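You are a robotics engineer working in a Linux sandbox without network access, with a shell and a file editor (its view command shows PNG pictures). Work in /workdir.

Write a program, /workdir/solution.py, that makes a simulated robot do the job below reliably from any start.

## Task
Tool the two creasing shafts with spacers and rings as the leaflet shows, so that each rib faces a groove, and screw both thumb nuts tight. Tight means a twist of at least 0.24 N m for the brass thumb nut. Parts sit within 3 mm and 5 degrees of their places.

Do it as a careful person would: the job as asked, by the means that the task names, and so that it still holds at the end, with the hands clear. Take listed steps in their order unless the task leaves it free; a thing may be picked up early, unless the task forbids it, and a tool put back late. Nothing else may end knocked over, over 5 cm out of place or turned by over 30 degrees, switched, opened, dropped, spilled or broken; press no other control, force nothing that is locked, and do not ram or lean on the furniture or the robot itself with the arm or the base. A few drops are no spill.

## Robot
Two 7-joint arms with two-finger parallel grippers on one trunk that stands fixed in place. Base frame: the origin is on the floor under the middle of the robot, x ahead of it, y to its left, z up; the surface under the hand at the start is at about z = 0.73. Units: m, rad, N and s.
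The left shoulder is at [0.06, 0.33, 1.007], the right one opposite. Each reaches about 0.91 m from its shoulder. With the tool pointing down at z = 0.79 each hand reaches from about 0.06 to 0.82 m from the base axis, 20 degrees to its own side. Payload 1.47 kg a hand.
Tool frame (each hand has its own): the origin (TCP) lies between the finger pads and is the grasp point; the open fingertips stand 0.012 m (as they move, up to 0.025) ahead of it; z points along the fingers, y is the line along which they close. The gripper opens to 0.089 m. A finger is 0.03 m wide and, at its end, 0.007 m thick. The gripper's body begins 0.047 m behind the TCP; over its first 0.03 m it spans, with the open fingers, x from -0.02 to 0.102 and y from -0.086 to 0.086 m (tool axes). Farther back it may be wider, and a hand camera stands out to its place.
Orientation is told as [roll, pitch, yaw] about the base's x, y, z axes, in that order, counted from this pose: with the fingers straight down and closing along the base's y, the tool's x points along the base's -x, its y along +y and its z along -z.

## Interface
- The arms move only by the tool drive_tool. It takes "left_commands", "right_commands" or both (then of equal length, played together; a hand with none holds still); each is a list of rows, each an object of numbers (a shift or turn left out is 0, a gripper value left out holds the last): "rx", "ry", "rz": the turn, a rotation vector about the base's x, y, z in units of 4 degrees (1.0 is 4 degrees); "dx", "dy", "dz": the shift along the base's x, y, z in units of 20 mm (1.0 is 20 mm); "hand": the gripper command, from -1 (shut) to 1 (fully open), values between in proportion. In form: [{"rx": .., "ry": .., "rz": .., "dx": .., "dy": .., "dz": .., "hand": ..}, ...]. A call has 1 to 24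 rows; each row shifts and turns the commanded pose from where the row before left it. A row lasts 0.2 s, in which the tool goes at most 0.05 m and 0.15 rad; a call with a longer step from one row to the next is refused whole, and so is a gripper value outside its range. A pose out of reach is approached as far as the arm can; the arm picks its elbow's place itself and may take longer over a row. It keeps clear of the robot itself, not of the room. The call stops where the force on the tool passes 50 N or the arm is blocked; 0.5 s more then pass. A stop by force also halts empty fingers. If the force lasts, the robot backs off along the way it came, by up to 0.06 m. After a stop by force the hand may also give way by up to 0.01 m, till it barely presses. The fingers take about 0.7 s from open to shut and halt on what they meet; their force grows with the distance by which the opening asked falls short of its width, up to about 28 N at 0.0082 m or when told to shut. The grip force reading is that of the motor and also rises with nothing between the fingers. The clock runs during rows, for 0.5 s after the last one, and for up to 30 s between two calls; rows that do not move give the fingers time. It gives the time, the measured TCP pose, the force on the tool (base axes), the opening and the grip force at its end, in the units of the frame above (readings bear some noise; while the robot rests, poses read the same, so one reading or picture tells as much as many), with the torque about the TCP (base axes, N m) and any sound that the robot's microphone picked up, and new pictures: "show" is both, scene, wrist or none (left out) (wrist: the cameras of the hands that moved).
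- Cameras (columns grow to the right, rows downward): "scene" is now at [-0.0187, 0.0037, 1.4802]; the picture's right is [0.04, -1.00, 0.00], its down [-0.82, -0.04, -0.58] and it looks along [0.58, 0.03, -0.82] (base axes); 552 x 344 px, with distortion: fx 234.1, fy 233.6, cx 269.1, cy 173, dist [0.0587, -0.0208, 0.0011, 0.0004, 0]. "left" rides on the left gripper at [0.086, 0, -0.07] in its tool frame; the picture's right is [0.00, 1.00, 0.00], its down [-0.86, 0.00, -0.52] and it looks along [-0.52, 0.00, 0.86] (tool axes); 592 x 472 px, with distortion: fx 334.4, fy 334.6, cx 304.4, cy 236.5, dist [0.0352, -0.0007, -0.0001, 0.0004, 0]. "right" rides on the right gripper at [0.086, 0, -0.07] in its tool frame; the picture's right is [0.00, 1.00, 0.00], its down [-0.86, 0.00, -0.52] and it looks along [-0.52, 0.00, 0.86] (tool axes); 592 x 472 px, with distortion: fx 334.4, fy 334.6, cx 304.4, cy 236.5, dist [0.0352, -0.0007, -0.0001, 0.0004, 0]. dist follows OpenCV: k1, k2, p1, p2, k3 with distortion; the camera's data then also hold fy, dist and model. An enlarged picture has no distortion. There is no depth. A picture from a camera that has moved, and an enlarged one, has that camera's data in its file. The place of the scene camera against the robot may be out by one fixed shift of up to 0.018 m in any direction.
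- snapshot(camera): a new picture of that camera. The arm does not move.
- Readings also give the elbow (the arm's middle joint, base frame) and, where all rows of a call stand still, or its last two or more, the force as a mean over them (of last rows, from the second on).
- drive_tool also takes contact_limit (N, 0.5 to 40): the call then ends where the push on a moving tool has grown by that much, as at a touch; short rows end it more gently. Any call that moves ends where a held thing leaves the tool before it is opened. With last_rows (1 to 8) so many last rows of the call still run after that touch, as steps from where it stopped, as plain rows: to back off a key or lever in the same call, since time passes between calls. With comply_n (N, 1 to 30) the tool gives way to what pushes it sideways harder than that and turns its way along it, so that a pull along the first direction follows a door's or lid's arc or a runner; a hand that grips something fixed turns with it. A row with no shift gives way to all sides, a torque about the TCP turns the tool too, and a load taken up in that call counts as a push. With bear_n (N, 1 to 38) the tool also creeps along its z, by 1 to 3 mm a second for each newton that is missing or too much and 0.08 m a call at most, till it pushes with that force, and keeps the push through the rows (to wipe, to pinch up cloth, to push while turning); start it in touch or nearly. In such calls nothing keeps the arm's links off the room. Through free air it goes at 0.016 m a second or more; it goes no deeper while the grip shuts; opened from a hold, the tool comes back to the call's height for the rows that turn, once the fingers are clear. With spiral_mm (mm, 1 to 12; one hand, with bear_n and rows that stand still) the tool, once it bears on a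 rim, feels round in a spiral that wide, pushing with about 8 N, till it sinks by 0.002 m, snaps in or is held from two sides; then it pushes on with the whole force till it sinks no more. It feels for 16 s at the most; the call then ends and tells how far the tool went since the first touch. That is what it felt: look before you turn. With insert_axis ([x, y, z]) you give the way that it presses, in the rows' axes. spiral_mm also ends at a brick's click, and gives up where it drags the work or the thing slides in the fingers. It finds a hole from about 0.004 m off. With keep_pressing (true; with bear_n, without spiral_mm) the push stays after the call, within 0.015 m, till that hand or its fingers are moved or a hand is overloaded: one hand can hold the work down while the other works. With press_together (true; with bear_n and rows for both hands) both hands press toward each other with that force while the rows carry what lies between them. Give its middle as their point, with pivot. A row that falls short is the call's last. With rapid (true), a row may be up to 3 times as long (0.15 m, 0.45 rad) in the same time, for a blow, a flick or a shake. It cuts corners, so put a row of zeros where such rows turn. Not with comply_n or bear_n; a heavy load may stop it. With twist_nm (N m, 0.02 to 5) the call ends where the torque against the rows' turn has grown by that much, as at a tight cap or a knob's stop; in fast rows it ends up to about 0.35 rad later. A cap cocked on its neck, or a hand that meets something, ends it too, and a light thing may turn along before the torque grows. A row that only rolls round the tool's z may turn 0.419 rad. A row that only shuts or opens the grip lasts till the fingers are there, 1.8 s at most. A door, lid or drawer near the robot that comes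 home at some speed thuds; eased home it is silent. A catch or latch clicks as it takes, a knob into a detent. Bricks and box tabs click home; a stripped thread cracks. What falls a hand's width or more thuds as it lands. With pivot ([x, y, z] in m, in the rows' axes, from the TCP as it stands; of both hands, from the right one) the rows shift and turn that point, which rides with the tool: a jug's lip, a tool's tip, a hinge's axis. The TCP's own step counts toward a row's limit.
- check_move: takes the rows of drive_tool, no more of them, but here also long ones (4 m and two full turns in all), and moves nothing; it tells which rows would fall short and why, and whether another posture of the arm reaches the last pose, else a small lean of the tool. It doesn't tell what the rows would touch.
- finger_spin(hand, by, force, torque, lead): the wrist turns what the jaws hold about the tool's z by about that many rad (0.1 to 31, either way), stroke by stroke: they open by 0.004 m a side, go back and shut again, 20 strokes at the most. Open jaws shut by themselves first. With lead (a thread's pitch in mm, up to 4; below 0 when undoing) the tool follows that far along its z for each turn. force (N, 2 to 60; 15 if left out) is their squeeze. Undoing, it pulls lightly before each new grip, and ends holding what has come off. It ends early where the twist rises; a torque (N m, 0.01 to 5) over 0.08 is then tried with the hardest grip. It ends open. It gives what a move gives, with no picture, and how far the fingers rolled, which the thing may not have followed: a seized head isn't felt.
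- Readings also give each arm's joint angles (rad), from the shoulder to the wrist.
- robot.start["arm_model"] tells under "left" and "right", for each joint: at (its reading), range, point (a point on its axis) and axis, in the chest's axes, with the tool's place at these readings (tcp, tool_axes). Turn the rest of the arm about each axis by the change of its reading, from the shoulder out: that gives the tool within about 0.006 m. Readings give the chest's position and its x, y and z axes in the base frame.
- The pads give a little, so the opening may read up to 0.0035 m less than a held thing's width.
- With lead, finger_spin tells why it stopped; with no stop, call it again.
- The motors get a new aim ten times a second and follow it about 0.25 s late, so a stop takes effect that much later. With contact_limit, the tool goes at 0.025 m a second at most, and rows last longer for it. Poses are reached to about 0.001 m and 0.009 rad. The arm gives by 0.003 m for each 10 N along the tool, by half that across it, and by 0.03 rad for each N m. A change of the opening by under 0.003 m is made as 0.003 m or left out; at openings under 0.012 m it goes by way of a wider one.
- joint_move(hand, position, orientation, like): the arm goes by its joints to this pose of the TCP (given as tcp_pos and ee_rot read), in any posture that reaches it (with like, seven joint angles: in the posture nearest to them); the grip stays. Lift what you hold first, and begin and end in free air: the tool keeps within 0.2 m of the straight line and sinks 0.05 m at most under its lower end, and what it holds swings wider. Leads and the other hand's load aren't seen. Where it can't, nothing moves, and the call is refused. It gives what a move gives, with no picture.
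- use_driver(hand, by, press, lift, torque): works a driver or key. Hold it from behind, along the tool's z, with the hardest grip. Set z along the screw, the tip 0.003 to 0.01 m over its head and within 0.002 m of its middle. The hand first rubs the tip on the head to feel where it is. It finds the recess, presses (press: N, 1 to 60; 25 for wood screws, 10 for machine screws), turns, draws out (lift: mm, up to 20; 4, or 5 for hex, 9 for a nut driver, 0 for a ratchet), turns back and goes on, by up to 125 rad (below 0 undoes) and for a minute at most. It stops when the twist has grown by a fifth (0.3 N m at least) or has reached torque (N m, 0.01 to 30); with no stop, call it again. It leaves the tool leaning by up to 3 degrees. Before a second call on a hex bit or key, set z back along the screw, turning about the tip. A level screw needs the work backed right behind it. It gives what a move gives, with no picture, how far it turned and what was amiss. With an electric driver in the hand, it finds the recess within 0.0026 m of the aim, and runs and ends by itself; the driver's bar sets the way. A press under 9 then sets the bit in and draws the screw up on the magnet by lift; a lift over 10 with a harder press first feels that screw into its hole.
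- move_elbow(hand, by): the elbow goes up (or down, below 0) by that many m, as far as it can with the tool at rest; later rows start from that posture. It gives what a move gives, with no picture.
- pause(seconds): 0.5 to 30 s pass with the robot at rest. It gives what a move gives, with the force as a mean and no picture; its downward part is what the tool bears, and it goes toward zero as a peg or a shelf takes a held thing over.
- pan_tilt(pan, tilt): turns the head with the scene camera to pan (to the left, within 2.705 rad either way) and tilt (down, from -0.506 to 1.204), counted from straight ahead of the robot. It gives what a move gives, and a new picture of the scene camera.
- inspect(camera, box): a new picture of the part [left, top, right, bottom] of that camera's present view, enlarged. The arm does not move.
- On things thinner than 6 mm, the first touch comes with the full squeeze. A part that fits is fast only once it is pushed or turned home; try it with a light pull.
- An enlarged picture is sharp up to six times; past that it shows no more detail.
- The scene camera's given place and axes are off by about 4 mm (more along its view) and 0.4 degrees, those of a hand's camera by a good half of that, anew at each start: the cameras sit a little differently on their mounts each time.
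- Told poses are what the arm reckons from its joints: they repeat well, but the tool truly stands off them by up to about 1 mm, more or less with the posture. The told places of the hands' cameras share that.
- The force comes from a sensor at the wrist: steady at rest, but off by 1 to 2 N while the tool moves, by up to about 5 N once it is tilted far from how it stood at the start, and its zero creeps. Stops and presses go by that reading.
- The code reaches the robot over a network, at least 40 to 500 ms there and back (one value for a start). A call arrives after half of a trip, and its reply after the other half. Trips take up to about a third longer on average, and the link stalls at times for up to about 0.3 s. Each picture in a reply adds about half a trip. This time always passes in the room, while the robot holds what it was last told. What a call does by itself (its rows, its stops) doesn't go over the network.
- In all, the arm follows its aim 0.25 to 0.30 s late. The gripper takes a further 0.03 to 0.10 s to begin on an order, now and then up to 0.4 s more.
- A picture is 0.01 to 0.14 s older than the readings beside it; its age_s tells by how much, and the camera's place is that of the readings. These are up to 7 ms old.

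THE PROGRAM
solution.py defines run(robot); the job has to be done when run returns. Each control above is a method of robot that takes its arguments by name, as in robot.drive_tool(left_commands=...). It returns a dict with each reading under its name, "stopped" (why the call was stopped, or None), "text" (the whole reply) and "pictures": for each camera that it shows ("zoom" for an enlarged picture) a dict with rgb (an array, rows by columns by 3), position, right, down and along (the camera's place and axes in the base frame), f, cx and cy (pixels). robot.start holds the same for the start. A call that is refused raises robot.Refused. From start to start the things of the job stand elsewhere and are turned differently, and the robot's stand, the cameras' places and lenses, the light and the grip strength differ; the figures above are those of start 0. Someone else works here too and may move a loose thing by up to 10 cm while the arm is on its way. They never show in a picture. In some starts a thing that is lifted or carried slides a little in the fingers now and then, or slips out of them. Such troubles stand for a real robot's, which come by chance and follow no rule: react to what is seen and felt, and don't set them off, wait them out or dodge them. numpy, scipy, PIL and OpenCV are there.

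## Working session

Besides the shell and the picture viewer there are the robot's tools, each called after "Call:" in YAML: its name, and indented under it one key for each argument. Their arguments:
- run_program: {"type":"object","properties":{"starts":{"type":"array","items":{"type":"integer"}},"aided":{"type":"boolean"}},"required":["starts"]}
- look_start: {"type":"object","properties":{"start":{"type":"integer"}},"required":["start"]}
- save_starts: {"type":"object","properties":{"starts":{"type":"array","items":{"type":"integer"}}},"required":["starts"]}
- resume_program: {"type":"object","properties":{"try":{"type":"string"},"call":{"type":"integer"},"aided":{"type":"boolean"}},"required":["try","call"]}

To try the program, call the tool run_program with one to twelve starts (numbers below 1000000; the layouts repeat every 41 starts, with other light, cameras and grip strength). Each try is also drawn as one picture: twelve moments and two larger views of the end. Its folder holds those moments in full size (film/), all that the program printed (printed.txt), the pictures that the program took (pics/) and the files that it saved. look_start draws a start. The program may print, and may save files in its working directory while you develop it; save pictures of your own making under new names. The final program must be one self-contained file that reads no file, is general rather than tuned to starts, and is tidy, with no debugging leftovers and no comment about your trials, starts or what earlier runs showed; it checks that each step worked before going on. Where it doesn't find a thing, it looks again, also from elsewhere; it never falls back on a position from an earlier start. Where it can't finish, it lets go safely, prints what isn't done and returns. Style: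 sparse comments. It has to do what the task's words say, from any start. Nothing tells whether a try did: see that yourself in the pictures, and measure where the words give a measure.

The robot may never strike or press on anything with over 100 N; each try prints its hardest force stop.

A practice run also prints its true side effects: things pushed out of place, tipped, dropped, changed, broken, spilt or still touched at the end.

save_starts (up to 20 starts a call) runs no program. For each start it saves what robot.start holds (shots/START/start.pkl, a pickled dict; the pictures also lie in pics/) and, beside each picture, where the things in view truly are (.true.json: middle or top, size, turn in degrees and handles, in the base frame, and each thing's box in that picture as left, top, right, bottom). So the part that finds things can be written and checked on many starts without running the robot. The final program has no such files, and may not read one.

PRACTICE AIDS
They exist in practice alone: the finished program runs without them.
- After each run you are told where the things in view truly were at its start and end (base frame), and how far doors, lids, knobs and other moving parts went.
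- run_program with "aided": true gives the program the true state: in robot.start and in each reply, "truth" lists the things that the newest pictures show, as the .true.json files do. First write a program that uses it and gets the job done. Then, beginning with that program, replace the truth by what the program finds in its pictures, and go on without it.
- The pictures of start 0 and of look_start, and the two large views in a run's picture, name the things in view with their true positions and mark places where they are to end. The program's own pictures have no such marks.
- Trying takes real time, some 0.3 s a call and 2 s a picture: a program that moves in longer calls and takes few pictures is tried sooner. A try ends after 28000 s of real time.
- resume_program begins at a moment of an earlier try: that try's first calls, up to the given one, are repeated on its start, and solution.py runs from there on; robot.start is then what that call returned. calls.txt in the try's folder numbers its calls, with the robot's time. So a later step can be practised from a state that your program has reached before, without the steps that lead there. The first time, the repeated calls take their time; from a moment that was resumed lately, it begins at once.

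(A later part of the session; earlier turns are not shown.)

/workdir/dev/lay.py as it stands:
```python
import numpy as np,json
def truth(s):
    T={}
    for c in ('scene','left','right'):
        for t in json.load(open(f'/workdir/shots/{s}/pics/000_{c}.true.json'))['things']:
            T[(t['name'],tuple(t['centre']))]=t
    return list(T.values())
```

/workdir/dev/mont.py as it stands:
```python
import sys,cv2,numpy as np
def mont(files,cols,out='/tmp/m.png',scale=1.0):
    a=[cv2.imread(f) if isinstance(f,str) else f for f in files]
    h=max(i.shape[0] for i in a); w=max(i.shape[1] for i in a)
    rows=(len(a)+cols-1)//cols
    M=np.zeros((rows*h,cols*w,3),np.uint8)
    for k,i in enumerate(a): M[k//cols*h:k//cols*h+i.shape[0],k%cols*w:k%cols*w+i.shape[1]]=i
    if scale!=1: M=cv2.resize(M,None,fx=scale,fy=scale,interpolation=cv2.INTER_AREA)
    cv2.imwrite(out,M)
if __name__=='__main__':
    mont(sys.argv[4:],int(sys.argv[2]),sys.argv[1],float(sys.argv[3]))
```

```bash
cd /workdir; cat src/60_job.py; cat dev/build.py dev/probe.sh dev/lib.py
```

```text
# The leaflet's steps; None stands for the ring that belongs on the shaft.
STEPS = (RED, None, GREEN, None, BLUE, None, RED, NUT)
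RINGS = {"rib": RIB, "groove": GROOVE}
HEAD_POSES = ((0.0, 0.92), (0.25, 0.8), (-0.25, 0.8), (0.0, 1.1))
PITCH, TIGHT = 0.003, 0.3


class Job:
    def __init__(self, robot):
        self.robot, self.bench = robot, Bench()
        self.arms = {name: Arm(robot, name) for name in HANDS}
        self.busy = self.scene = self.scene_mount = None
        self.todo = [(kind or RINGS[shaft], shaft) for step, kind in enumerate(STEPS)
                     for shaft in list(SHAFT_X)[::-1 if step % 2 else 1]]

    @property
    def carry(self):
        return self.bench.level + CARRY

    def park(self):
        if self.busy:
            arm, self.busy = self.arms[self.busy], None
            arm.rise(self.carry)
            arm.travel(arm.rest())

    def engage(self, hand):
        arm = self.arms[hand]
        if self.busy != hand:
            self.park()
            self.busy = hand
        if arm.mount is None:
            self.calibrate(arm)
        return arm

    def scene_zoom(self, points):
        return zoom(self.robot, "scene", self.scene, self.scene.camera, points, self.scene_mount)

    def find_stand(self):
        """Finds the leaflet and the stand with the head's camera; gives that camera's view of the stand."""
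        self.park()
        bench = self.bench
        for pan, tilt in HEAD_POSES:
            self.overview = self.robot.pan_tilt(pan=pan, tilt=tilt)["pictures"]["scene"]
            self.scene = View(self.overview, self.scene_mount)
            leaflet = find_leaflet(self.scene, bench.level)
            rough = leaflet and spot_stand(self.scene, leaflet, bench.level)
            if rough:
                view = self.scene_zoom(square(rough.p, 0.16, TIP))
                stand, support = measure_stand(view, rough, bench.stacks)
                log("stand", stand.p.round(4), np.degrees(stand.yaw).round(1), round(support, 2), "leaflet", leaflet.p.round(3))  # dbg
                if support > 0.45:
                    bench.leaflet, bench.stand = leaflet, upright(np.r_[stand.p[:2], bench.level + PLATE[2]], stand.yaw)
                    return stand
        raise Unfinished("the stand was not found")

    def calibrate(self, arm):
        """Fits the hand camera's mount and the stand's pose to pictures taken round the wrist."""
        bench, shoulder = self.bench, SHOULDERS[arm.name]
        for nearer in (0.02, 0.08, -0.03):
            azimuth = heading(bench.stand.p - shoulder)
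            point = shoulder + min(np.linalg.norm((bench.stand.p - shoulder)[:2]) - nearer, 0.66) * toward(azimuth)
            pictures = []
            for roll in np.array([-2.4, -0.8, 0.8, 2.4]) * SIDES[arm.name]:
                arm.travel(raised(Pose(point, tool_axes(azimuth + roll, 0)), self.carry + 0.01))
                pictures.append(arm.picture())
            views = [View(picture) for picture in pictures]
            rough = max((measure_stand(view, bench.stand, bench.stacks) for view in views), key=lambda r: r[1])[0]
            rough = upright(np.r_[rough.p[:2], bench.stand.p[2]], rough.yaw)
            mount, stand, support = calibrate(pictures, rough, bench.stacks)
            log("calibrated", arm.name, (mount * 1000).round(1), stand.p.round(4), np.degrees(stand.yaw).round(2), round(support, 2))  # dbg
            if support > 0.55:
                arm.mount, bench.stand = mount, stand
                arm.cast = np.median([mat_cast(view, bench.leaflet([-0.17, 0, 0]), (0.14, 0.3)) for view in views], axis=0)
                return
        raise Unfinished("the stand was not seen well from the hand")

    def survey(self, shoulder_room=0.0):
        """Looks for loose parts with the head's camera."""
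        self.park()
        bench = self.bench
        self.scene = View(self.robot.snapshot(camera="scene")["pictures"]["scene"], self.scene_mount)
        cast = bench.map_mat(self.scene)
        low, high = bench.mat.min(axis=0) - 0.05, bench.mat.max(axis=0) + 0.05
        high[0] = bench.leaflet.p[0] + 0.1
        half = (high - low)[:2] / [4, 6]
        found = []
        for middle in lattice(low[0] + half[0] * np.array([1, 3]), low[1] + half[1] * np.array([1, 3, 5]), [bench.level]):
            found += bench.parts_in(self.scene_zoom(square(middle, half + 0.04, 0.03)), cast, middle, half + 0.012)
        bench.parts = distinct(found)
        log("survey", [(p.kind.name[:3], *p.foot[:2].round(3).tolist(), round(p.merit, 2)) for p in bench.parts])  # dbg

    def look_around(self, arm, point, half=0.1):
        found = self.bench.parts_in(arm.look(square(point, half + 0.025, 0.03)), arm.cast, point, (half, half))
        self.bench.note(found)
        log("  seen", [(p.kind.name[:3], *p.foot.round(4).tolist(), round(p.merit, 2), round(p.pose.lean, 2), round(np.degrees(p.pose.yaw)) if p.marked else "") for p in found])  # dbg
        return found

    def search(self, kind):
        """Looks for a part of the kind from the head, then from the hands all over the mat."""
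        self.survey()
        bench = self.bench
        low, high = bench.mat.min(axis=0), bench.mat.max(axis=0)
        xs = np.linspace(low[0] + 0.06, bench.leaflet.p[0] - 0.06, 2)
        places = [np.array([x, y, bench.level]) for x in xs for y in np.linspace(low[1] + 0.05, high[1] - 0.05, 5)]
        for point in sorted(places, key=lambda p: min(np.linalg.norm(p - s) for s in SHOULDERS.values())):
            if bench.loose(kind):
                return
            arm = self.engage("left" if point[1] > 0 else "right")
            arm.travel(raised(Pose(point, tool_axes(heading(point - SHOULDERS[arm.name]), 0.3)), self.carry + 0.06))
            self.look_around(arm, point, 0.14)
        if not bench.loose(kind):
            raise Unfinished(f"no {kind.name} was found")

    def touch_mat(self, arm):
        """Feels the mat's height with shut fingers."""
        bench = self.bench
        probe = Part(RED, upright([0, 0, 0]))
        options = [(mat_costs(bench, probe, spot)[HANDS.index(arm.name), 0], spot) for spot in bench.free_spots()[:12]]
        for costs, spot in sorted(options, key=lambda option: option[0].min())[:3]:
            tool = Pose(spot + (fingertip(0) + 0.02) * UP, tool_axes(AZIMUTHS[costs.argmin()], 0))
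            arm.travel(raised(tool, self.carry))
            if not np.isfinite(costs.min()) or any(p.distance(spot) < 0.05 for p in self.look_around(arm, spot)):
                continue
            arm.open(0.0)
            touched = arm.feel(tool, 10) and not arm.feel(Pose(tool.p - 0.035 * UP, tool.R), 3, 0.002)
            level = arm.pose.p[2] - fingertip(arm.width)
            arm.rise(self.carry)
            log("touch", spot.round(3), touched, level)  # dbg
            if touched and abs(level - bench.level) < 0.012:
                lift = (level - bench.level) * UP
                arm.mount = arm.mount - np.r_[arm.eye.R.T @ lift, 0, 0, 0]
                bench.level, bench.stand, bench.leaflet = level, Pose(lift) * bench.stand, Pose(lift) * bench.leaflet
                return

    def prepare(self):
        for arm in self.arms.values():
            arm.repose(arm.rest())
        seen = self.find_stand()
        bench = self.bench
        arm = self.engage("left" if bench.stand.p[1] > 0 else "right")
        self.scene_mount = np.r_[self.scene.told.R.T @ (bench.stand.p - seen.p), 0, 0, 0]
        bench.leaflet = find_leaflet(View(self.overview, self.scene_mount), bench.level) or bench.leaflet
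        self.survey()
        self.touch_mat(self.engage(arm.name))

    def fetch(self, kind, shaft):
        """Picks up a part of the kind; gives the move that it is in, or None."""
        bench, seen = self.bench, []
        for _ in range(8):
            if not bench.loose(kind):
                self.search(kind)
            move = plan_move(bench, bench.loose(kind), shaft, self.busy, self.arms[self.busy or "left"].pose)
            if move is None:
                raise Unfinished(f"no {kind.name} lies where a hand can take it")
            log("plan", kind.name, shaft, move.hand, move.part.foot.round(3), "tilt", move.hold.tilt, "az", round(move.take, 2), round(move.give, 2), "spot", move.spot, "cost", round(move.cost, 1))  # dbg
            arm = self.engage(move.hand)
            arm.open(kind.opening)
            arm.travel(raised(move.hold.tool(move.part.foot, move.take), self.carry))
            bench.forget(move.part)
            if move.part in seen:
                taken = self.grasp(arm, move)
                arm.rise(self.carry)
                if taken:
                    return move
            seen = self.look_around(arm, move.part.foot)
        return None

    def grasp(self, arm, move):
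        part, hold = move.part, move.hold
        tool = hold.tool(part.foot, move.take)
        arm.move(raised(tool, self.bench.level + CLEAR + 0.04))
        if not arm.feel(Pose(tool.p + 0.05 * UP, tool.R), 10):
            return False
        again = measure_lying(arm.look(square(part.foot, 0.04, part.kind.height)), arm.cast, part.kind, part.pose.p)
        log("  close", ((again.foot - part.foot) * 1000).round(1), round(again.support, 2), round(again.pose.lean, 2), np.degrees(wrap(again.pose.yaw - part.pose.yaw)).round(1))  # dbg
        if again.support < 0.5 or (again.marked and abs(wrap(again.pose.yaw - part.pose.yaw)) > 0.15):
            return False
        middle = (again.foot + again.pose.p) / 2
        tool = hold.tool(np.r_[middle[:2], np.clip(again.foot[2], self.bench.level - 0.002, self.bench.level)], move.take)
        arm.move(Pose(tool.p + 0.035 * UP, tool.R))
        if not arm.feel(tool, 5, 0.004) and arm.pose.p[2] > tool.p[2] + 0.004:
            return False
        if not arm.shut(part.kind):
            log("  empty", arm.width)  # dbg
            arm.open(part.kind.opening)
            return False
        foot = arm.pose.inverse()(np.r_[middle[:2], again.foot[2]])
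        arm.hold = Hold(part.kind, hold.tilt, foot * [1, 0, 1], again.pose.yaw - arm.pose.yaw)
        log("  held", arm.width, (hold.foot * 1000).round(1), (foot * 1000).round(1))  # dbg
        return True

    def put_down(self, arm, spot, azimuth):
        hold = arm.hold
        tool = hold.tool(spot, azimuth)
        arm.travel(raised(tool, self.carry))
        arm.move(raised(tool, self.bench.level + CLEAR + 0.04))
        arm.feel(Pose(tool.p + 0.01 * UP, tool.R), 8)
        arm.feel(Pose(tool.p - 0.006 * UP, tool.R), 3, 0.002)
        pose = hold.part(arm.pose)
        arm.open(hold.kind.opening)
        arm.rise(self.carry)
        self.bench.note([Part(hold.kind, upright(spot + hold.kind.height * UP, pose.yaw), marked=hold.kind.keyed)])

    def sight(self, arm, shaft, azimuth):
        """From above a shaft, measures its tip and how the part sits in the fingers; gives the tip."""
        bench, hold = self.bench, arm.hold
        tip = bench.shaft(shaft, TIP)
        arm.travel(hold.hover(tip, azimuth))
        expected = hold.part(arm.pose)
        view = arm.look(np.vstack([square(expected.p, 0.028, -hold.kind.height), square(tip, 0.015, -0.03)]))
        part = measure_held(view, arm.cast, hold.kind, Pose(expected.p, expected.R @ turn([0, 0, -hold.spin])))
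        seen, support = measure_tip(view, Pose(bench.shaft(shaft, 0), bench.stand.R), bench.stacks[shaft])
        arm.hold = hold.seen_as(arm.pose, part) if part.support > 0.45 else hold
        log("  sight", "part", round(part.support, 2), ((arm.hold.foot - hold.foot) * 1000).round(1), "tilt", round(arm.hold.tilt - hold.tilt, 3), "spin", np.degrees(wrap(arm.hold.spin - hold.spin)).round(1), part.marked, "tip", round(support, 2), ((seen - tip) * 1000).round(1))  # dbg
        return seen if support > 0.4 else None

    def thread(self, arm, shaft, azimuth):
        """Lowers the held spacer or ring over a shaft; says whether it went on."""
        bench = self.bench
        seat = bench.shaft(shaft, bench.stacks[shaft])[2]
        for attempt in range(4):
            tip = self.sight(arm, shaft, azimuth)
            if tip is None:
                continue
            hold = arm.hold
            if hold.kind.keyed:
                azimuth = bench.stand.yaw - hold.spin
            arm.move(hold.tool(tip + 0.012 * UP, azimuth))
            arm.settle(hold.tool(tip - 0.012 * UP, azimuth))
            goal = hold.deepest(tip, seat + 0.0005)
            arm.feel(hold.tool(goal, azimuth), 12, 0.003)
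            foot = arm.pose(hold.foot)
            log("  thread", ((foot - goal) * 1000).round(1), "depth", round(1000 * (tip[2] - foot[2]), 1), arm.force, arm.torque)  # dbg
            if foot[2] < max(seat + 0.003, tip[2] - 0.036):
                return True
            arm.rise(self.carry)
        return False

    def seated(self, arm, kind, shaft):
        """Whether a part of the kind is seen on top of the shaft's stack."""
        bench = self.bench
        top = bench.shaft(shaft, bench.stacks[shaft] + kind.height)
        arm.rise(self.carry - 0.02)
        arm.move(arm.within_reach(Pose(arm.pose.p + 0.035 * toward(arm.pose.yaw), arm.pose.R)))
        part = measure_seated(arm.look(square(top - 0.02 * UP, 0.032, 0.04)), arm.cast, kind, Pose(top, bench.stand.R))
        log("  seated", kind.name, round(part.merit, 2), ((part.pose.p - top) * 1000).round(1), np.degrees(wrap(part.pose.yaw - bench.stand.yaw)).round(1) if part.marked else "", arm.time)  # dbg
        arm.rise(self.carry)
        return part.merit > 0.3 and abs(part.pose.p[2] - top[2]) < 0.005

    def screw(self, arm, shaft, azimuth):
        log("NUT")  # dbg
        self.robot.pause(seconds=0.5)  # dbg
        raise Unfinished("nut")

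    def add(self, kind, shaft):
        for _ in range(8):
            try:
                move = self.fetch(kind, shaft)
                if move is None:
                    continue
                arm = self.arms[move.hand]
                if move.spot is not None:
                    self.put_down(arm, move.spot, move.give)
                    continue
                if not (self.screw if kind is NUT else self.thread)(arm, shaft, move.give):
                    raise Unfinished("did not go on")
                arm.open(kind.width + 0.012)
                self.seated(arm, kind, shaft)
                self.bench.stacks[shaft] += kind.height
                return
            except Lost:
                log("LOST")  # dbg
                self.survey()
        raise Unfinished(f"the {kind.name} could not be put on")

    def work(self):
        self.prepare()
        while self.todo:
            self.add(*self.todo[0])
            self.todo.pop(0)


def run(robot):
    job = Job(robot)
    try:
        job.work()
    except Unfinished as why:
        print(f"Stopped: {why}. Not done:", ", ".join(f"{kind.name} on the {shaft} shaft" for kind, shaft in job.todo))
    job.park()
import glob,sys,re
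parts=[open(f).read().strip('\n') for f in sorted(glob.glob('/workdir/src/*.py')) if not ('final' in sys.argv and 'debug' in f)]
s='\n\n\n'.join(parts)+'\n'
if 'final' in sys.argv:
    s='\n'.join(l for l in s.split('\n') if not l.rstrip().endswith('# dbg'))
    s=re.sub(r'\n{4,}','\n\n\n',s)
compile(s,'solution.py','exec')
open('/workdir/solution.py','w').write(s); print(len(s.split('\n')),'lines')
#!/bin/bash
# build src without its run(), append the probe from stdin
python3 /workdir/dev/build.py >/dev/null
python3 - <<'P'
s=open('/workdir/solution.py').read()
open('/workdir/solution.py','w').write(s[:s.index('\ndef run(robot):')]+'\n')
P
cat >> /workdir/solution.py
import glob,pickle,json,os,cv2,numpy as np
for _f in sorted(glob.glob('/workdir/src/*.py')):
    exec(compile(open(_f).read(),_f,'exec'),globals())
from mont import mont
from lay import truth
def load(path):
    if os.path.exists(path+'.pkl'): return pickle.load(open(path+'.pkl','rb'))
    d=json.load(open(path+'.json')); d['rgb']=cv2.imread(path+'.png')[:,:,::-1].copy(); return d
def draw(view,items,k=2):
    im=cv2.resize(np.clip(view.rgb,0,255).astype(np.uint8)[:,:,::-1],None,fx=k,fy=k,interpolation=cv2.INTER_CUBIC)
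    for pts,col in items:
        uv=view.project(pts) if pts.shape[-1]==3 else pts
        for u,v in uv:
            if abs(u)<5000 and abs(v)<5000: cv2.circle(im,(int(round((u+0.5)*k-0.5)),int(round((v+0.5)*k-0.5))),1,col,-1)
    return im
def rect(view,pose,half,res,z=0.0):
    g=np.arange(-half,half+1e-9,res); X,Y=np.meshgrid(g,-g)
    return view.sample(view.project(pose(np.stack([X,Y,0*X+z],-1))),view.rgb).clip(0,255).astype(np.uint8)[:,:,::-1].copy()
def grid(im,half,res,step=0.005):
    n=im.shape[0]
    for v in np.arange(-int(half/step),int(half/step)+1)*step:
        i=min(n-1,int(round((v+half)/res))); c=(0,255,255) if abs(v)<1e-9 else (255,0,255)
        im[i,::4]=c; im[::4,i]=c
    return im

def dumps(run,name=None):
    run=run if os.path.exists(run) else '/workdir/runs/'+run
    pics=[(f[:-5],json.load(open(f))) for f in sorted(glob.glob(run+'/pics/*.json')) if not f.endswith('true.json')]
    out=[]
    with open(run+'/dump.pkl','rb') as f:
        while True:
            try: n,args=pickle.load(f)
            except EOFError: break
            if name and n!=name: continue
            out.append((n,args))
    def full(a):
        if a[0]=='view':
            p=min(pics,key=lambda q:np.abs(np.array(q[1]['position'])-a[1]).sum()*1000+abs(q[1]['cx']-a[2][0])+abs(q[1]['cy']-a[2][1]))[0]
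            v=View(load(p)); v.camera=Pose(a[3],a[4]); v.file=p; return v
        if a[0]=='pose': return Pose(a[1],a[2])
        if a[0]=='kind': return [k for k in KINDS if k.name==a[1]][0]
        return a[1]
    for n,args in out: yield n,[full(a) for a in args]
def outline_of(view,part,**k):
    return part.pose(part_shape(part.kind,part.marked,**k)(part.pose.inverse()(view.camera.p))[:,:3])
```

```bash
cd /workdir; ls runs/014_start0; cat runs/014_start0/log.txt | cut -c1-220 | grep -v "^  seen"; cat runs/014_start0/printed.txt
```

```text
calls.txt
dump.pkl
film
film.png
log.txt
pics
printed.txt
solution.py
stand [0.5208 0.1075 0.7533] 9.6 0.88 leaflet [0.684 0.059 0.735]
calibrated left [ 0.2 -0.4 -0.2 -2.7 -0.3 -0.3] [0.5101 0.1118 0.755 ] 9.45 0.9
survey [('blu', 0.392, 0.237, 1.0), ('gre', 0.352, -0.277, 0.98), ('gre', 0.612, 0.326, 0.98), ('blu', 0.519, -0.313, 0.98), ('red', 0.499, -0.006, 0.98), ('red', 0.452, 0.297, 0.98), ('red', 0.633, -0.11, 0.97), ('red',
  stop left [0.3509 0.0064 0.7605] [ 0.1 -0.1  0.2] [0.02 0.02 0.  ] 0.0 ['stopped in row 12 (left hand): the force on the tool changed by as much as was asked; the commanded pose now l']
touch [0.351 0.007 0.735] True 0.7362471772623764
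plan red spacer rib left [ 0.499 -0.006  0.734] tilt 0.0 az 0.0 0.0 spot None cost 0.0
plan red spacer rib left [ 0.498 -0.006  0.735] tilt 0.0 az 0.0 0.0 spot None cost 0.0
  close [0.9 0.2 1.4] 0.99 0.01 0.0
  held 0.0349 [-0.   0.  26.3] [ 0.2  0.4 25.9]
  sight part 1.0 [-0.2  0.3 -0. ] tilt 0.003 spin 0.0 False tip 0.88 [-0.  -0.8  0. ]
  thread [-0.4  0.1 -0.6] depth 66.5 [ 0.4  0.1 -0.3] [-0.02 -0.03  0.01]
  seated red spacer 1.0 [-0.2 -0.6  0.6]  92.7
plan red spacer groove left [0.452 0.297 0.734] tilt 0.0 az 0.0 0.0 spot None cost 0.0
plan red spacer groove left [0.451 0.297 0.735] tilt 0.0 az 0.0 0.0 spot None cost 0.0
  close [0.7 0.3 1.2] 0.99 0.01 0.0
  held 0.0323 [-0.   0.  26.3] [ 0.6  0.5 26.3]
  sight part 0.93 [-0.3  0.  -0. ] tilt 0.001 spin 0.0 False tip 0.78 [-0.1  0.3  0. ]
  thread [ 0.5  0.4 -0.5] depth 66.8 [-3.3  0.8  1.2] [0.   0.05 0.01]
  seated red spacer 1.0 [-0.6  1.2  0.5]  128.7
plan groove ring groove left [ 0.357 -0.141  0.734] tilt 0.0 az 0.0 1.85 spot None cost 0.0
plan groove ring groove left [ 0.357 -0.142  0.737] tilt 0.0 az 0.0 1.85 spot None cost 0.0
  close [ 0.   0.1 -0.4] 0.99 0.0 0.4
  held 0.0477 [-0.   0.  24.9] [ 0.5 -0.1 24.3]
  sight part 0.83 [ 0.2 -0.1  0.2] tilt 0.003 spin 0.0 True tip 0.87 [0.2 0.4 0. ]
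  thread [0.1 0.4 0.1] depth 64.5 [ 0.3 -0.2 -1.2] [-0.02  0.03  0.  ]
  seated groove ring 0.69 [ 0.2 -0.2  0.3]  162.5
plan rib ring rib left [0.545 0.224 0.733] tilt 0.0 az 1.92 3.82 spot None cost 0.0
plan rib ring rib left [0.544 0.223 0.734] tilt 0.0 az 1.92 3.84 spot None cost 0.0
  close [-0.3  1.   2.4] 1.0 0.0 1.2
  held 0.0445 [-0.   0.  24.9] [ 0.6  0.5 25. ]
  sight part 0.91 [-0.3  0.2  0.2] tilt -0.003 spin 7.8 True tip 0.82 [ 0.  -0.2  0. ]
  thread [ 0.2 -0.1 -1.2] depth 66.4 [ 0.1  0.2 -1.4] [-0.03  0.01  0.  ]
  seated rib ring 0.96 [ 2.4  0.2 -3.3] -5.9 200.0
plan green spacer rib left [0.612 0.326 0.734] tilt 0.0 az 4.01 4.01 spot None cost 0.0
plan green spacer rib left [0.612 0.328 0.736] tilt 0.0 az 4.01 4.01 spot None cost 0.0
  close [-0.3 -0.   0. ] 1.0 0.0 0.0
  held 0.0346 [-0.   0.  40.3] [ 0.8 -0.2 40.4]
  sight part 0.97 [ 0.1  0.1 -0. ] tilt -0.009 spin 0.0 False tip 0.86 [-0.1 -0.4  0. ]
  thread [ 0.   0.5 -0.4] depth 80.9 [3.  0.  0.6] [-0.06 -0.04  0.01]
  seated green spacer 0.98 [ 0.1  1.  -0.2]  234.0
plan green spacer groove left [ 0.352 -0.277  0.735] tilt 0.0 az 4.01 4.01 spot None cost 0.3
plan green spacer groove left [ 0.353 -0.277  0.734] tilt 0.0 az 4.01 4.01 spot None cost 0.3
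  close [-0.6 -0.7  2.7] 1.0 0.01 -0.0
  held 0.0323 [-0.   0.  40.3] [-0.1  0.4 39.4]
  sight part 0.92 [-0.9  0.8  0.5] tilt 0.006 spin 0.0 False tip 0.83 [-0.2  0.7  0. ]
  thread [-0.3  0.1  1.2] depth 78.7 [ 0.   0.7 -0.4] [-0.07  0.    0.02]
  seated green spacer 1.0 [0.2 0.3 0. ]  268.4
plan groove ring groove right [ 0.578 -0.25   0.734] tilt 0.0 az 1.57 -0.05 spot None cost 1.1
calibrated right [-1.1 -1.2 -0.6 -4.1  2.1  0.7] [0.5108 0.1105 0.7562] 9.6 0.9
plan groove ring groove right [ 0.578 -0.251  0.737] tilt 0.0 az 1.57 -0.06 spot None cost 0.3
  close [ 1. -0. -0.] 0.0 0.0 -103.1
plan groove ring groove right [ 0.666 -0.288  0.735] tilt 0.0 az 1.75 -0.0 spot None cost 0.3
  close [-0.3  1.4  1.4] 1.0 0.0 -0.3
  held 0.0474 [-0.   0.  24.9] [-0.1  0.1 24.5]
  sight part 0.94 [0.4 0.6 0.1] tilt 0.01 spin -0.1 True tip 0.86 [-0.3  0.2  0. ]
  thread [-0.2  0.3  0.3] depth 64.3 [ 0.2 -0.5 -1.6] [0.07 0.03 0.01]
  seated groove ring 0.42 [-0.3  0.2  0.2] 3.2 337.8
plan rib ring rib left [0.413 0.411 0.733] tilt 0.0 az 0.17 3.25 spot None cost 0.8
plan rib ring rib left [0.409 0.411 0.733] tilt 0.0 az 0.17 3.25 spot None cost 0.0
  close [0.8 0.4 3. ] 0.94 0.03 -1.2
  held 0.0477 [-0.   0.  24.9] [ 0.   0.3 25.1]
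  sight part 0.95 [ 1.1 -0.2 -0.4] tilt 0.007 spin 2.5 True tip 0.82 [-0.5  1.3  0. ]
  thread [-0.2  0.1  1.3] depth 63.4 [ 0.8 -2.5 -0.7] [-0.11  0.04  0.03]
  seated rib ring 0.99 [ 1.9  1.  -2.5] 0.9 382.8
plan blue spacer rib left [0.389 0.237 0.735] tilt 0.0 az 3.49 3.49 spot None cost 0.0
plan blue spacer rib left [0.391 0.237 0.735] tilt 0.0 az 3.49 3.49 spot None cost 0.0
  close [0.1 0.1 1.3] 1.0 0.0 -0.0
  held 0.0346 [-0.   0.  30.3] [ 0.  -0.4 31. ]
  sight part 0.97 [ 0.4 -0.3  0.2] tilt 0.004 spin 0.0 False tip 0.76 [-0.9  1.2  0. ]
  thread [-0.   0.3  0.9] depth 62.8 [ 0.1  0.2 -0.4] [-0.06  0.03  0.01]
  seated blue spacer 0.98 [-0.9  1.6  0.4]  415.6
plan blue spacer groove right [ 0.519 -0.316  0.735] tilt 0.0 az 0.0 0.0 spot None cost 1.1
plan blue spacer groove right [ 0.518 -0.315  0.735] tilt 0.0 az 0.0 0.0 spot None cost 0.3
  close [0.8 0.3 1.1] 1.0 0.0 0.0
  held 0.0339 [-0.   0.  30.3] [ 0.   0.2 30.3]
  sight part 1.0 [ 0.1  0.8 -0.5] tilt 0.002 spin 0.0 False tip 0.79 [-0.2  0.1  0. ]
  thread [0.4 0.2 1.3] depth 62.4 [ 0.1 -0.4 -0.3] [0.06 0.01 0.01]
  seated blue spacer 1.0 [-0.2  1.   0.7]  455.1
plan groove ring groove right [ 0.679 -0.209  0.734] tilt 0.12 az 1.57 1.24 spot None cost 0.8
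plan groove ring groove right [ 0.68  -0.21   0.737] tilt 0.06 az 1.57 1.24 spot None cost 0.5
  close [-0.1  0.  -1.2] 0.99 0.01 -0.3
  held 0.0445 [-1.4  0.  25.8] [-1.5  1.2 25.2]
  sight part 0.92 [-0.6  0.7  0.1] tilt 0.008 spin -6.8 True tip 0.88 [ 0.3 -0.   0. ]
  thread [-0.3 -0.8  0.1] depth 43.6 [ 0.1 -0.4 -1.3] [0.08 0.01 0.01]
  seated groove ring 0.37 [-0.1 -0.2 -0.1] 2.7 492.5
plan rib ring rib left [0.322 0.354 0.734] tilt 0.0 az 0.0 -2.28 spot None cost 0.9
plan rib ring rib left [0.323 0.354 0.732] tilt 0.0 az 0.0 -2.27 spot None cost 0.1
  close [0.4 0.3 3.9] 0.96 0.02 -1.0
  held 0.0477 [-0.   0.  24.9] [-1.3 -0.2 24.6]
  sight part 0.95 [ 0.9  0.5 -0.4] tilt 0.003 spin 2.2 True tip 0.88 [-0.9  1.5  0. ]
  thread [ 0.3 -0.1  0.3] depth 43.4 [ 1.5  2.9 -2.2] [-0.05  0.13  0.  ]
  seated rib ring 1.0 [-0.2  1.  -0.3] 0.9 531.6
plan red spacer rib left [0.625 0.391 0.735] tilt 0.0 az 4.01 4.01 spot None cost 0.0
plan red spacer rib left [0.624 0.39  0.735] tilt 0.0 az 4.01 4.01 spot None cost 0.0
  close [-0. -0.  1.] 1.0 0.0 0.0
  held 0.0323 [-0.   0.  26.3] [-0.6 -0.1 26.1]
  sight part 0.92 [-1.2  0.2  0.1] tilt 0.003 spin 0.0 False tip 0.81 [-0.8  1.4  0. ]
  thread [0.4 0.6 0.6] depth 29.1 [3.  2.1 0.4] [-0.05  0.04  0.01]
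  seated red spacer 0.98 [-0.8  1.2 -0.2]  562.7
plan red spacer groove right [ 0.634 -0.111  0.735] tilt 0.0 az 2.97 7.85 spot None cost 1.4
plan red spacer groove right [ 0.634 -0.111  0.735] tilt 0.0 az 2.97 7.85 spot None cost 0.5
  close [-0.5  0.2  1. ] 1.0 0.0 0.0
  held 0.0323 [-0.   0.  26.3] [ 0.1  0.  27.1]
  sight part 0.95 [-0.5  0.1  0.1] tilt 0.002 spin 0.0 False tip 0.86 [0.2 0.2 0. ]
  thread [ 0.3  0.2 -0.2] depth 29.9 [-0.3 -0.4 -0.4] [ 0.08 -0.03  0.01]
  seated red spacer 1.0 [0.6 0.5 0.7]  600.9
plan thumb nut groove left [0.515 0.312 0.732] tilt 0.0 az 2.09 2.09 spot None cost 1.5
plan thumb nut groove left [0.516 0.31  0.733] tilt 0.0 az 2.09 2.09 spot None cost 0.7
  close [-0.7  1.5  3.8] 0.99 0.0 -0.0
  held 0.0352 [-0.   0.  26.3] [-0.  -0.5 25.9]
NUT
Stopped: nut. Not done: thumb nut on the groove shaft, thumb nut on the rib shaft
```

```bash
cd /workdir; for s in 0 39 17 2; do echo == $s; grep -n "pause" runs/014_start$s/calls.txt | cut -c1-150; grep -A7 "plan .* ring" runs/014_start$s/log.txt | grep -E "plan|close|sight|seated|thread" | cut -c1-170; done
```

```text
== 0
385:385 633.2 s pause
plan groove ring groove left [ 0.357 -0.141  0.734] tilt 0.0 az 0.0 1.85 spot None cost 0.0
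plan groove ring groove left [ 0.357 -0.142  0.737] tilt 0.0 az 0.0 1.85 spot None cost 0.0
  close [ 0.   0.1 -0.4] 0.99 0.0 0.4
  sight part 0.83 [ 0.2 -0.1  0.2] tilt 0.003 spin 0.0 True tip 0.87 [0.2 0.4 0. ]
  thread [0.1 0.4 0.1] depth 64.5 [ 0.3 -0.2 -1.2] [-0.02  0.03  0.  ]
  seated groove ring 0.69 [ 0.2 -0.2  0.3]  162.5
plan rib ring rib left [0.545 0.224 0.733] tilt 0.0 az 1.92 3.82 spot None cost 0.0
plan rib ring rib left [0.544 0.223 0.734] tilt 0.0 az 1.92 3.84 spot None cost 0.0
  close [-0.3  1.   2.4] 1.0 0.0 1.2
  sight part 0.91 [-0.3  0.2  0.2] tilt -0.003 spin 7.8 True tip 0.82 [ 0.  -0.2  0. ]
  thread [ 0.2 -0.1 -1.2] depth 66.4 [ 0.1  0.2 -1.4] [-0.03  0.01  0.  ]
  seated rib ring 0.96 [ 2.4  0.2 -3.3] -5.9 200.0
plan green spacer rib left [0.612 0.326 0.734] tilt 0.0 az 4.01 4.01 spot None cost 0.0
plan groove ring groove right [ 0.578 -0.25   0.734] tilt 0.0 az 1.57 -0.05 spot None cost 1.1
plan groove ring groove right [ 0.578 -0.251  0.737] tilt 0.0 az 1.57 -0.06 spot None cost 0.3
  close [ 1. -0. -0.] 0.0 0.0 -103.1
plan groove ring groove right [ 0.666 -0.288  0.735] tilt 0.0 az 1.75 -0.0 spot None cost 0.3
  close [-0.3  1.4  1.4] 1.0 0.0 -0.3
  sight part 0.94 [0.4 0.6 0.1] tilt 0.01 spin -0.1 True tip 0.86 [-0.3  0.2  0. ]
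  thread [-0.2  0.3  0.3] depth 64.3 [ 0.2 -0.5 -1.6] [0.07 0.03 0.01]
  seated groove ring 0.42 [-0.3  0.2  0.2] 3.2 337.8
plan rib ring rib left [0.413 0.411 0.733] tilt 0.0 az 0.17 3.25 spot None cost 0.8
plan rib ring rib left [0.409 0.411 0.733] tilt 0.0 az 0.17 3.25 spot None cost 0.0
  close [0.8 0.4 3. ] 0.94 0.03 -1.2
  sight part 0.95 [ 1.1 -0.2 -0.4] tilt 0.007 spin 2.5 True tip 0.82 [-0.5  1.3  0. ]
  thread [-0.2  0.1  1.3] depth 63.4 [ 0.8 -2.5 -0.7] [-0.11  0.04  0.03]
  seated rib ring 0.99 [ 1.9  1.  -2.5] 0.9 382.8
plan blue spacer rib left [0.389 0.237 0.735] tilt 0.0 az 3.49 3.49 spot None cost 0.0
plan groove ring groove right [ 0.679 -0.209  0.734] tilt 0.12 az 1.57 1.24 spot None cost 0.8
plan groove ring groove right [ 0.68  -0.21   0.737] tilt 0.06 az 1.57 1.24 spot None cost 0.5
  close [-0.1  0.  -1.2] 0.99 0.01 -0.3
  sight part 0.92 [-0.6  0.7  0.1] tilt 0.008 spin -6.8 True tip 0.88 [ 0.3 -0.   0. ]
  thread [-0.3 -0.8  0.1] depth 43.6 [ 0.1 -0.4 -1.3] [0.08 0.01 0.01]
  seated groove ring 0.37 [-0.1 -0.2 -0.1] 2.7 492.5
plan rib ring rib left [0.322 0.354 0.734] tilt 0.0 az 0.0 -2.28 spot None cost 0.9
plan rib ring rib left [0.323 0.354 0.732] tilt 0.0 az 0.0 -2.27 spot None cost 0.1
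  close [0.4 0.3 3.9] 0.96 0.02 -1.0
  sight part 0.95 [ 0.9  0.5 -0.4] tilt 0.003 spin 2.2 True tip 0.88 [-0.9  1.5  0. ]
  thread [ 0.3 -0.1  0.3] depth 43.4 [ 1.5  2.9 -2.2] [-0.05  0.13  0.  ]
  seated rib ring 1.0 [-0.2  1.  -0.3] 0.9 531.6
plan red spacer rib left [0.625 0.391 0.735] tilt 0.0 az 4.01 4.01 spot None cost 0.0
== 39
385:385 607.8 s pause
plan groove ring groove left [ 0.468 -0.05   0.735] tilt 0.0 az 5.93 9.86 spot None cost 0.0
plan groove ring groove left [ 0.468 -0.051  0.737] tilt 0.0 az 5.93 9.85 spot None cost 0.0
  close [ 0.1  0.5 -0.4] 0.99 0.0 -0.2
  sight part 0.89 [-0.8  0.2  0.5] tilt 0.0 spin -0.4 True tip 0.83 [-0.2  0.3  0. ]
  thread [0.2 0.3 0.1] depth 65.5 [ 3.6 -0.4 -0.6] [-0.04 -0.08 -0.01]
  seated groove ring 1.0 [ 0.5  0.7 -0.1]  158.8
plan rib ring rib left [0.497 0.231 0.734] tilt 0.12 az 3.67 5.79 spot None cost 1.1
plan rib ring rib left [0.497 0.23  0.733] tilt 0.12 az 3.67 5.8 spot None cost 1.1
  close [-0.2 -0.4  2.6] 1.0 0.01 1.0
  sight part 0.95 [ 0.4 -0.1 -0.5] tilt -0.002 spin 0.1 True tip 0.83 [-0.5 -0.1  0. ]
  thread [0.7 0.2 0. ] depth 65.9 [-2.3  1.  -2.2] [-0.02  0.02 -0.01]
  seated rib ring 0.98 [-0.6 -0.2 -0.8] -2.0 191.8
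plan green spacer rib left [0.564 0.368 0.734] tilt 0.19 az 5.76 5.76 spot None cost 1.1
plan groove ring groove left [ 0.478 -0.189  0.734] tilt 0.0 az 0.0 4.39 spot None cost 0.8
plan groove ring groove left [ 0.478 -0.189  0.737] tilt 0.0 az 0.0 4.39 spot None cost 0.0
  close [ 0.2  0.3 -0.2] 0.99 0.0 0.3
  sight part 0.91 [-0.4  0.1  0.3] tilt -0.003 spin 2.3 True tip 0.78 [2.  0.7 0. ]
  thread [-0.5  0.2 -0.7] depth 65.1 [ 0.3  0.6 -1.5] [-0.01  0.01  0.  ]
  seated groove ring 0.88 [2.  0.5 0. ] 47.7 324.4
plan rib ring rib left [0.595 0.466 0.733] tilt 0.12 az 4.01 6.2 spot None cost 1.1
plan rib ring rib left [0.596 0.465 0.734] tilt 0.12 az 4.01 6.21 spot None cost 1.0
  close [-0.8 -0.2  2.5] 0.97 0.03 -0.7
  sight part 0.97 [-0.1  0.5 -0.3] tilt 0.004 spin 1.6 True tip 0.82 [ 1.3 -0.2  0. ]
  thread [-0.2 -0.1 -0.6] depth 67.4 [-3.2  0.9 -0.6] [-0.03  0.02 -0.02]
  seated rib ring 0.99 [ 1.5 -0.  -0.9] 1.6 358.9
plan blue spacer rib left [0.614 0.281 0.735] tilt 0.12 az 5.93 5.93 spot None cost 1.0
plan groove ring groove right [ 0.719 -0.151  0.733] tilt 0.27 az 1.92 6.3 spot None cost 2.7
plan groove ring groove right [ 0.716 -0.15   0.739] tilt 0.27 az 1.92 6.31 spot None cost 2.5
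  close [ 0.7 -0.3 -1.8] 0.99 0.0 1.0
  sight part 0.97 [-0.6  0.5 -0.3] tilt 0.002 spin 0.3 True tip 0.87 [ 0.1 -0.3  0. ]
  thread [-0.3 -0.5  0.6] depth 43.1 [-0.6  0.5 -1. ] [ 0.01 -0.06 -0.01]
  seated groove ring 0.81 [ 0.1 -0.8 -0. ] -0.6 467.1
plan rib ring rib left [0.693 0.319 0.733] tilt 0.12 az 2.09 5.83 spot None cost 1.8
plan rib ring rib left [0.694 0.317 0.734] tilt 0.12 az 2.09 5.86 spot None cost 1.0
  close [-0.1  0.7  2. ] 0.99 0.01 1.7
  sight part 0.9 [ 1.7  0.2 -0.2] tilt -0.001 spin -5.5 True tip 0.8 [ 1.4 -0.2  0. ]
  thread [0.3 0.4 0.4] depth 43.3 [ 0.1  0.2 -1.3] [-0.02  0.01  0.  ]
  seated rib ring 0.97 [ 1.4 -0.3 -0.1] 0.9 511.4
plan red spacer rib left [0.778 0.398 0.735] tilt 0.12 az 0.0 5.93 spot None cost 1.1
== 17
392:392 575.8 s pause
plan groove ring groove right [ 0.482 -0.359  0.733] tilt 0.0 az 5.24 6.86 spot None cost 0.0
plan groove ring groove right [ 0.479 -0.358  0.738] tilt 0.0 az 5.24 6.84 spot None cost 0.0
  close [ 0.2  0.3 -1.3] 0.91 0.0 -1.8
  sight part 0.91 [-0.5 -0.2  0.2] tilt 0.002 spin -0.2 True tip 0.87 [-0.1 -0.2  0. ]
  thread [ 0.  -0.3 -1.3] depth 66.4 [-0.5  0.4 -1.4] [-0.08 -0.06  0.01]
  seated groove ring 0.38 [-0.7 -0.4  0.1] -4.6 166.0
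plan rib ring rib right [ 0.244 -0.001  0.733] tilt 0.0 az 0.52 0.3 spot None cost 0.0
plan rib ring rib right [ 0.244 -0.003  0.733] tilt 0.0 az 0.52 0.3 spot None cost 0.0
  close [-0.5 -0.4  1.6] 0.99 0.01 0.4
  sight part 0.95 [-0.7  0.5 -0.7] tilt -0.0 spin -4.6 True tip 0.85 [-0.2 -0.7  0. ]
  thread [-0.8 -0.7 38.2] depth 26.6 [-3.4 -0.7  0.6] [-0.05  0.09  0.  ]
  sight part 0.91 [ 1.5 -0.6 -0.7] tilt 0.014 spin -1.1 True tip 0.85 [-0.  -0.3  0. ]
  thread [-0.3 -0.3 -0.6] depth 64.6 [-0.4  0.4 -1.2] [-0.08 -0.04  0.  ]
plan groove ring groove right [ 0.288 -0.214  0.734] tilt 0.06 az 4.36 2.06 spot None cost 0.4
plan groove ring groove right [ 0.286 -0.213  0.739] tilt 0.06 az 4.36 2.08 spot None cost 0.4
  close [ 0.3  0.1 -2.1] 0.9 0.01 0.7
  sight part 0.86 [-1.4 -0.5  0.4] tilt 0.002 spin 6.7 True tip 0.78 [ 0.1 -0.3  0. ]
  thread [-0.5 -0.2 -0.3] depth 67.4 [-0.1  0.2 -0.7] [-0.06 -0.02  0.  ]
  seated groove ring 0.43 [-0.2 -0.9  0.3] 54.0 305.5
plan rib ring rib right [ 0.314 -0.01   0.733] tilt 0.0 az 1.92 0.58 spot None cost 0.0
plan rib ring rib right [ 0.315 -0.011  0.735] tilt 0.0 az 1.92 0.58 spot None cost 0.0
  close [0.1 0.5 1.8] 1.0 0.01 -1.0
  sight part 0.92 [-0.8 -0.2  0.2] tilt 0.01 spin 0.5 True tip 0.87 [-0.3 -0.3  0. ]
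  thread [ 0.1  0.  -0. ] depth 65.1 [-0.5  0.4 -0.9] [-0.06 -0.01 -0.01]
  seated rib ring 0.98 [ 0.  -0.4 -0.4] 1.7 336.2
plan blue spacer rib right [ 0.463 -0.009  0.735] tilt 0.0 az 1.05 1.05 spot None cost 0.0
plan groove ring groove right [ 0.266 -0.483  0.735] tilt 0.0 az 0.0 2.44 spot None cost 1.2
plan groove ring groove right [ 0.264 -0.485  0.737] tilt 0.0 az 0.0 2.43 spot None cost 0.4
  close [ 0.1 -0.2 -0.2] 0.99 0.0 0.3
  sight part 0.88 [-0.3 -0.5  0.6] tilt 0.002 spin -2.7 True tip 0.73 [0.  0.1 0. ]
  thread [ 0.6 -0.2  0. ] depth 43.7 [-0.4 -2.9 -0.8] [-0.13  0.    0.01]
  seated groove ring 0.42 [ 0.1 -0.  -0.3] -0.6 434.7
plan rib ring rib left [0.246 0.155 0.735] tilt 0.06 az 1.75 4.61 spot None cost 1.2
plan rib ring rib left [0.246 0.156 0.735] tilt 0.06 az 1.75 4.63 spot None cost 0.4
  close [-0.   0.3  1.1] 0.93 0.01 0.3
  sight part 0.97 [0.7 0.  0.1] tilt 0.002 spin -0.2 True tip 0.78 [-0.4  0.3  0. ]
  thread [ 0.1 -0.1 -0.2] depth 43.9 [ 0.2  0.9 -0.4] [-0.06 -0.01  0.01]
  seated rib ring 0.97 [-0.1  0.7 -1.4] 0.1 489.3
plan red spacer rib left [ 0.494 -0.236  0.735] tilt 0.12 az 4.89 4.89 spot None cost 0.7
== 2
414:414 668.2 s pause
plan groove ring groove right [ 0.568 -0.269  0.735] tilt 0.0 az 0.0 0.09 spot None cost 0.0
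plan groove ring groove right [ 0.567 -0.269  0.738] tilt 0.0 az 0.0 0.1 spot None cost 0.0
  close [-0.  -0.1 -1. ] 0.99 0.0 0.2
  sight part 0.94 [-0.   0.3 -0.5] tilt 0.002 spin 0.5 True tip 0.85 [-0.5 -0.1  0. ]
  thread [ 0.3 -0.5 -0.4] depth 64.0 [ 0.   0.  -1.4] [-0.02 -0.01  0.01]
  seated groove ring 0.43 [-0.6 -0.2  0. ] -3.1 201.5
plan rib ring rib right [0.493 0.059 0.733] tilt 0.12 az 0.0 0.84 spot None cost 0.7
plan rib ring rib right [0.493 0.058 0.732] tilt 0.12 az 0.0 0.84 spot None cost 0.7
  close [-0.3 -0.2  2.5] 1.0 0.01 -0.8
  sight part 0.93 [ 0.9  0.1 -1.7] tilt 0.013 spin 0.8 True tip 0.9 [-0.1 -0.2  0. ]
  thread [-0.1 -0.1 -0.7] depth 66.1 [-0.3  0.  -1.4] [-0.02 -0.05  0.01]
  seated rib ring 1.0 [-0.5 -0.4  0.3] 0.7 237.1
plan green spacer rib right [ 0.533 -0.122  0.737] tilt 0.12 az 0.87 6.98 spot None cost 0.7
plan groove ring groove right [ 0.747 -0.435  0.737] tilt 0.0 az 1.05 -1.47 spot None cost 0.3
plan groove ring groove right [ 0.748 -0.435  0.737] tilt 0.0 az 1.05 -1.47 spot None cost 0.3
  close [-0.2 -0.3 -0.9] 0.96 0.0 -1.0
  sight part 0.93 [-0.2  0.4 -0.4] tilt 0.002 spin -0.2 True tip 0.84 [-0.3  0.3  0. ]
  thread [0.1 0.1 1.3] depth 63.8 [ 0.1  1.  -1.2] [-0.01 -0.01  0.  ]
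  seated groove ring 0.82 [0.1 0.4 0.4] -1.4 338.9
plan rib ring rib right [0.607 0.136 0.735] tilt 0.12 az 0.52 0.52 spot None cost 0.9
plan rib ring rib right [0.605 0.136 0.733] tilt 0.12 az 0.52 0.53 spot None cost 0.7
  close [ 0.8 -0.2  2.9] 1.0 0.01 0.2
  sight part 0.94 [ 0.2  0.3 -0.6] tilt 0.009 spin 7.4 True tip 0.87 [ 0.  -0.2  0. ]
  thread [ 0.1 -0.4  0.3] depth 66.4 [-0.2  0.4 -1.2] [-0.03 -0.02 -0.01]
  seated rib ring 1.0 [-0.7 -0.3 -0.4]  376.1
plan blue spacer rib right [0.503 0.173 0.736] tilt 0.12 az 0.35 0.35 spot None cost 0.7
plan groove ring groove right [ 0.743 -0.264  0.735] tilt 0.06 az 5.41 1.38 spot None cost 0.6
plan groove ring groove right [ 0.744 -0.264  0.738] tilt 0.0 az 5.41 1.38 spot None cost 0.3
  close [-0.  -0.3 -1.2] 0.99 0.0 1.5
  sight part 0.92 [-0.8  0.1 -0.5] tilt -0.005 spin 0.6 True tip 0.85 [ 0.1 -0.3  0. ]
  thread [0.1 0.  0. ] depth 43.7 [ 0.1  0.1 -1.4] [-0.03  0.01  0.  ]
  seated groove ring 0.4 [-0.  -0.3 -0.4] 0.1 514.2
plan rib ring rib left [0.699 0.224 0.735] tilt 0.19 az 2.27 -0.71 spot None cost 2.3
plan rib ring rib left [0.699 0.225 0.733] tilt 0.19 az 2.27 -0.71 spot None cost 1.5
  close [0.  0.1 2.7] 1.0 0.0 -0.4
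  sight part 0.92 [-1.5 -0.4 -0.6] tilt 0.012 spin 0.2 True tip 0.86 [-0.3  0.3  0. ]
  thread [ 0.2  0.4 -0.4] depth 44.1 [ 0.   0.  -1.4] [-0.01  0.04  0.  ]
  seated rib ring 0.98 [ 0.1  0.7 -0.9] -0.6 574.2
plan red spacer rib left [0.748 0.153 0.735] tilt 0.19 az 5.59 5.76 spot None cost 1.4
```

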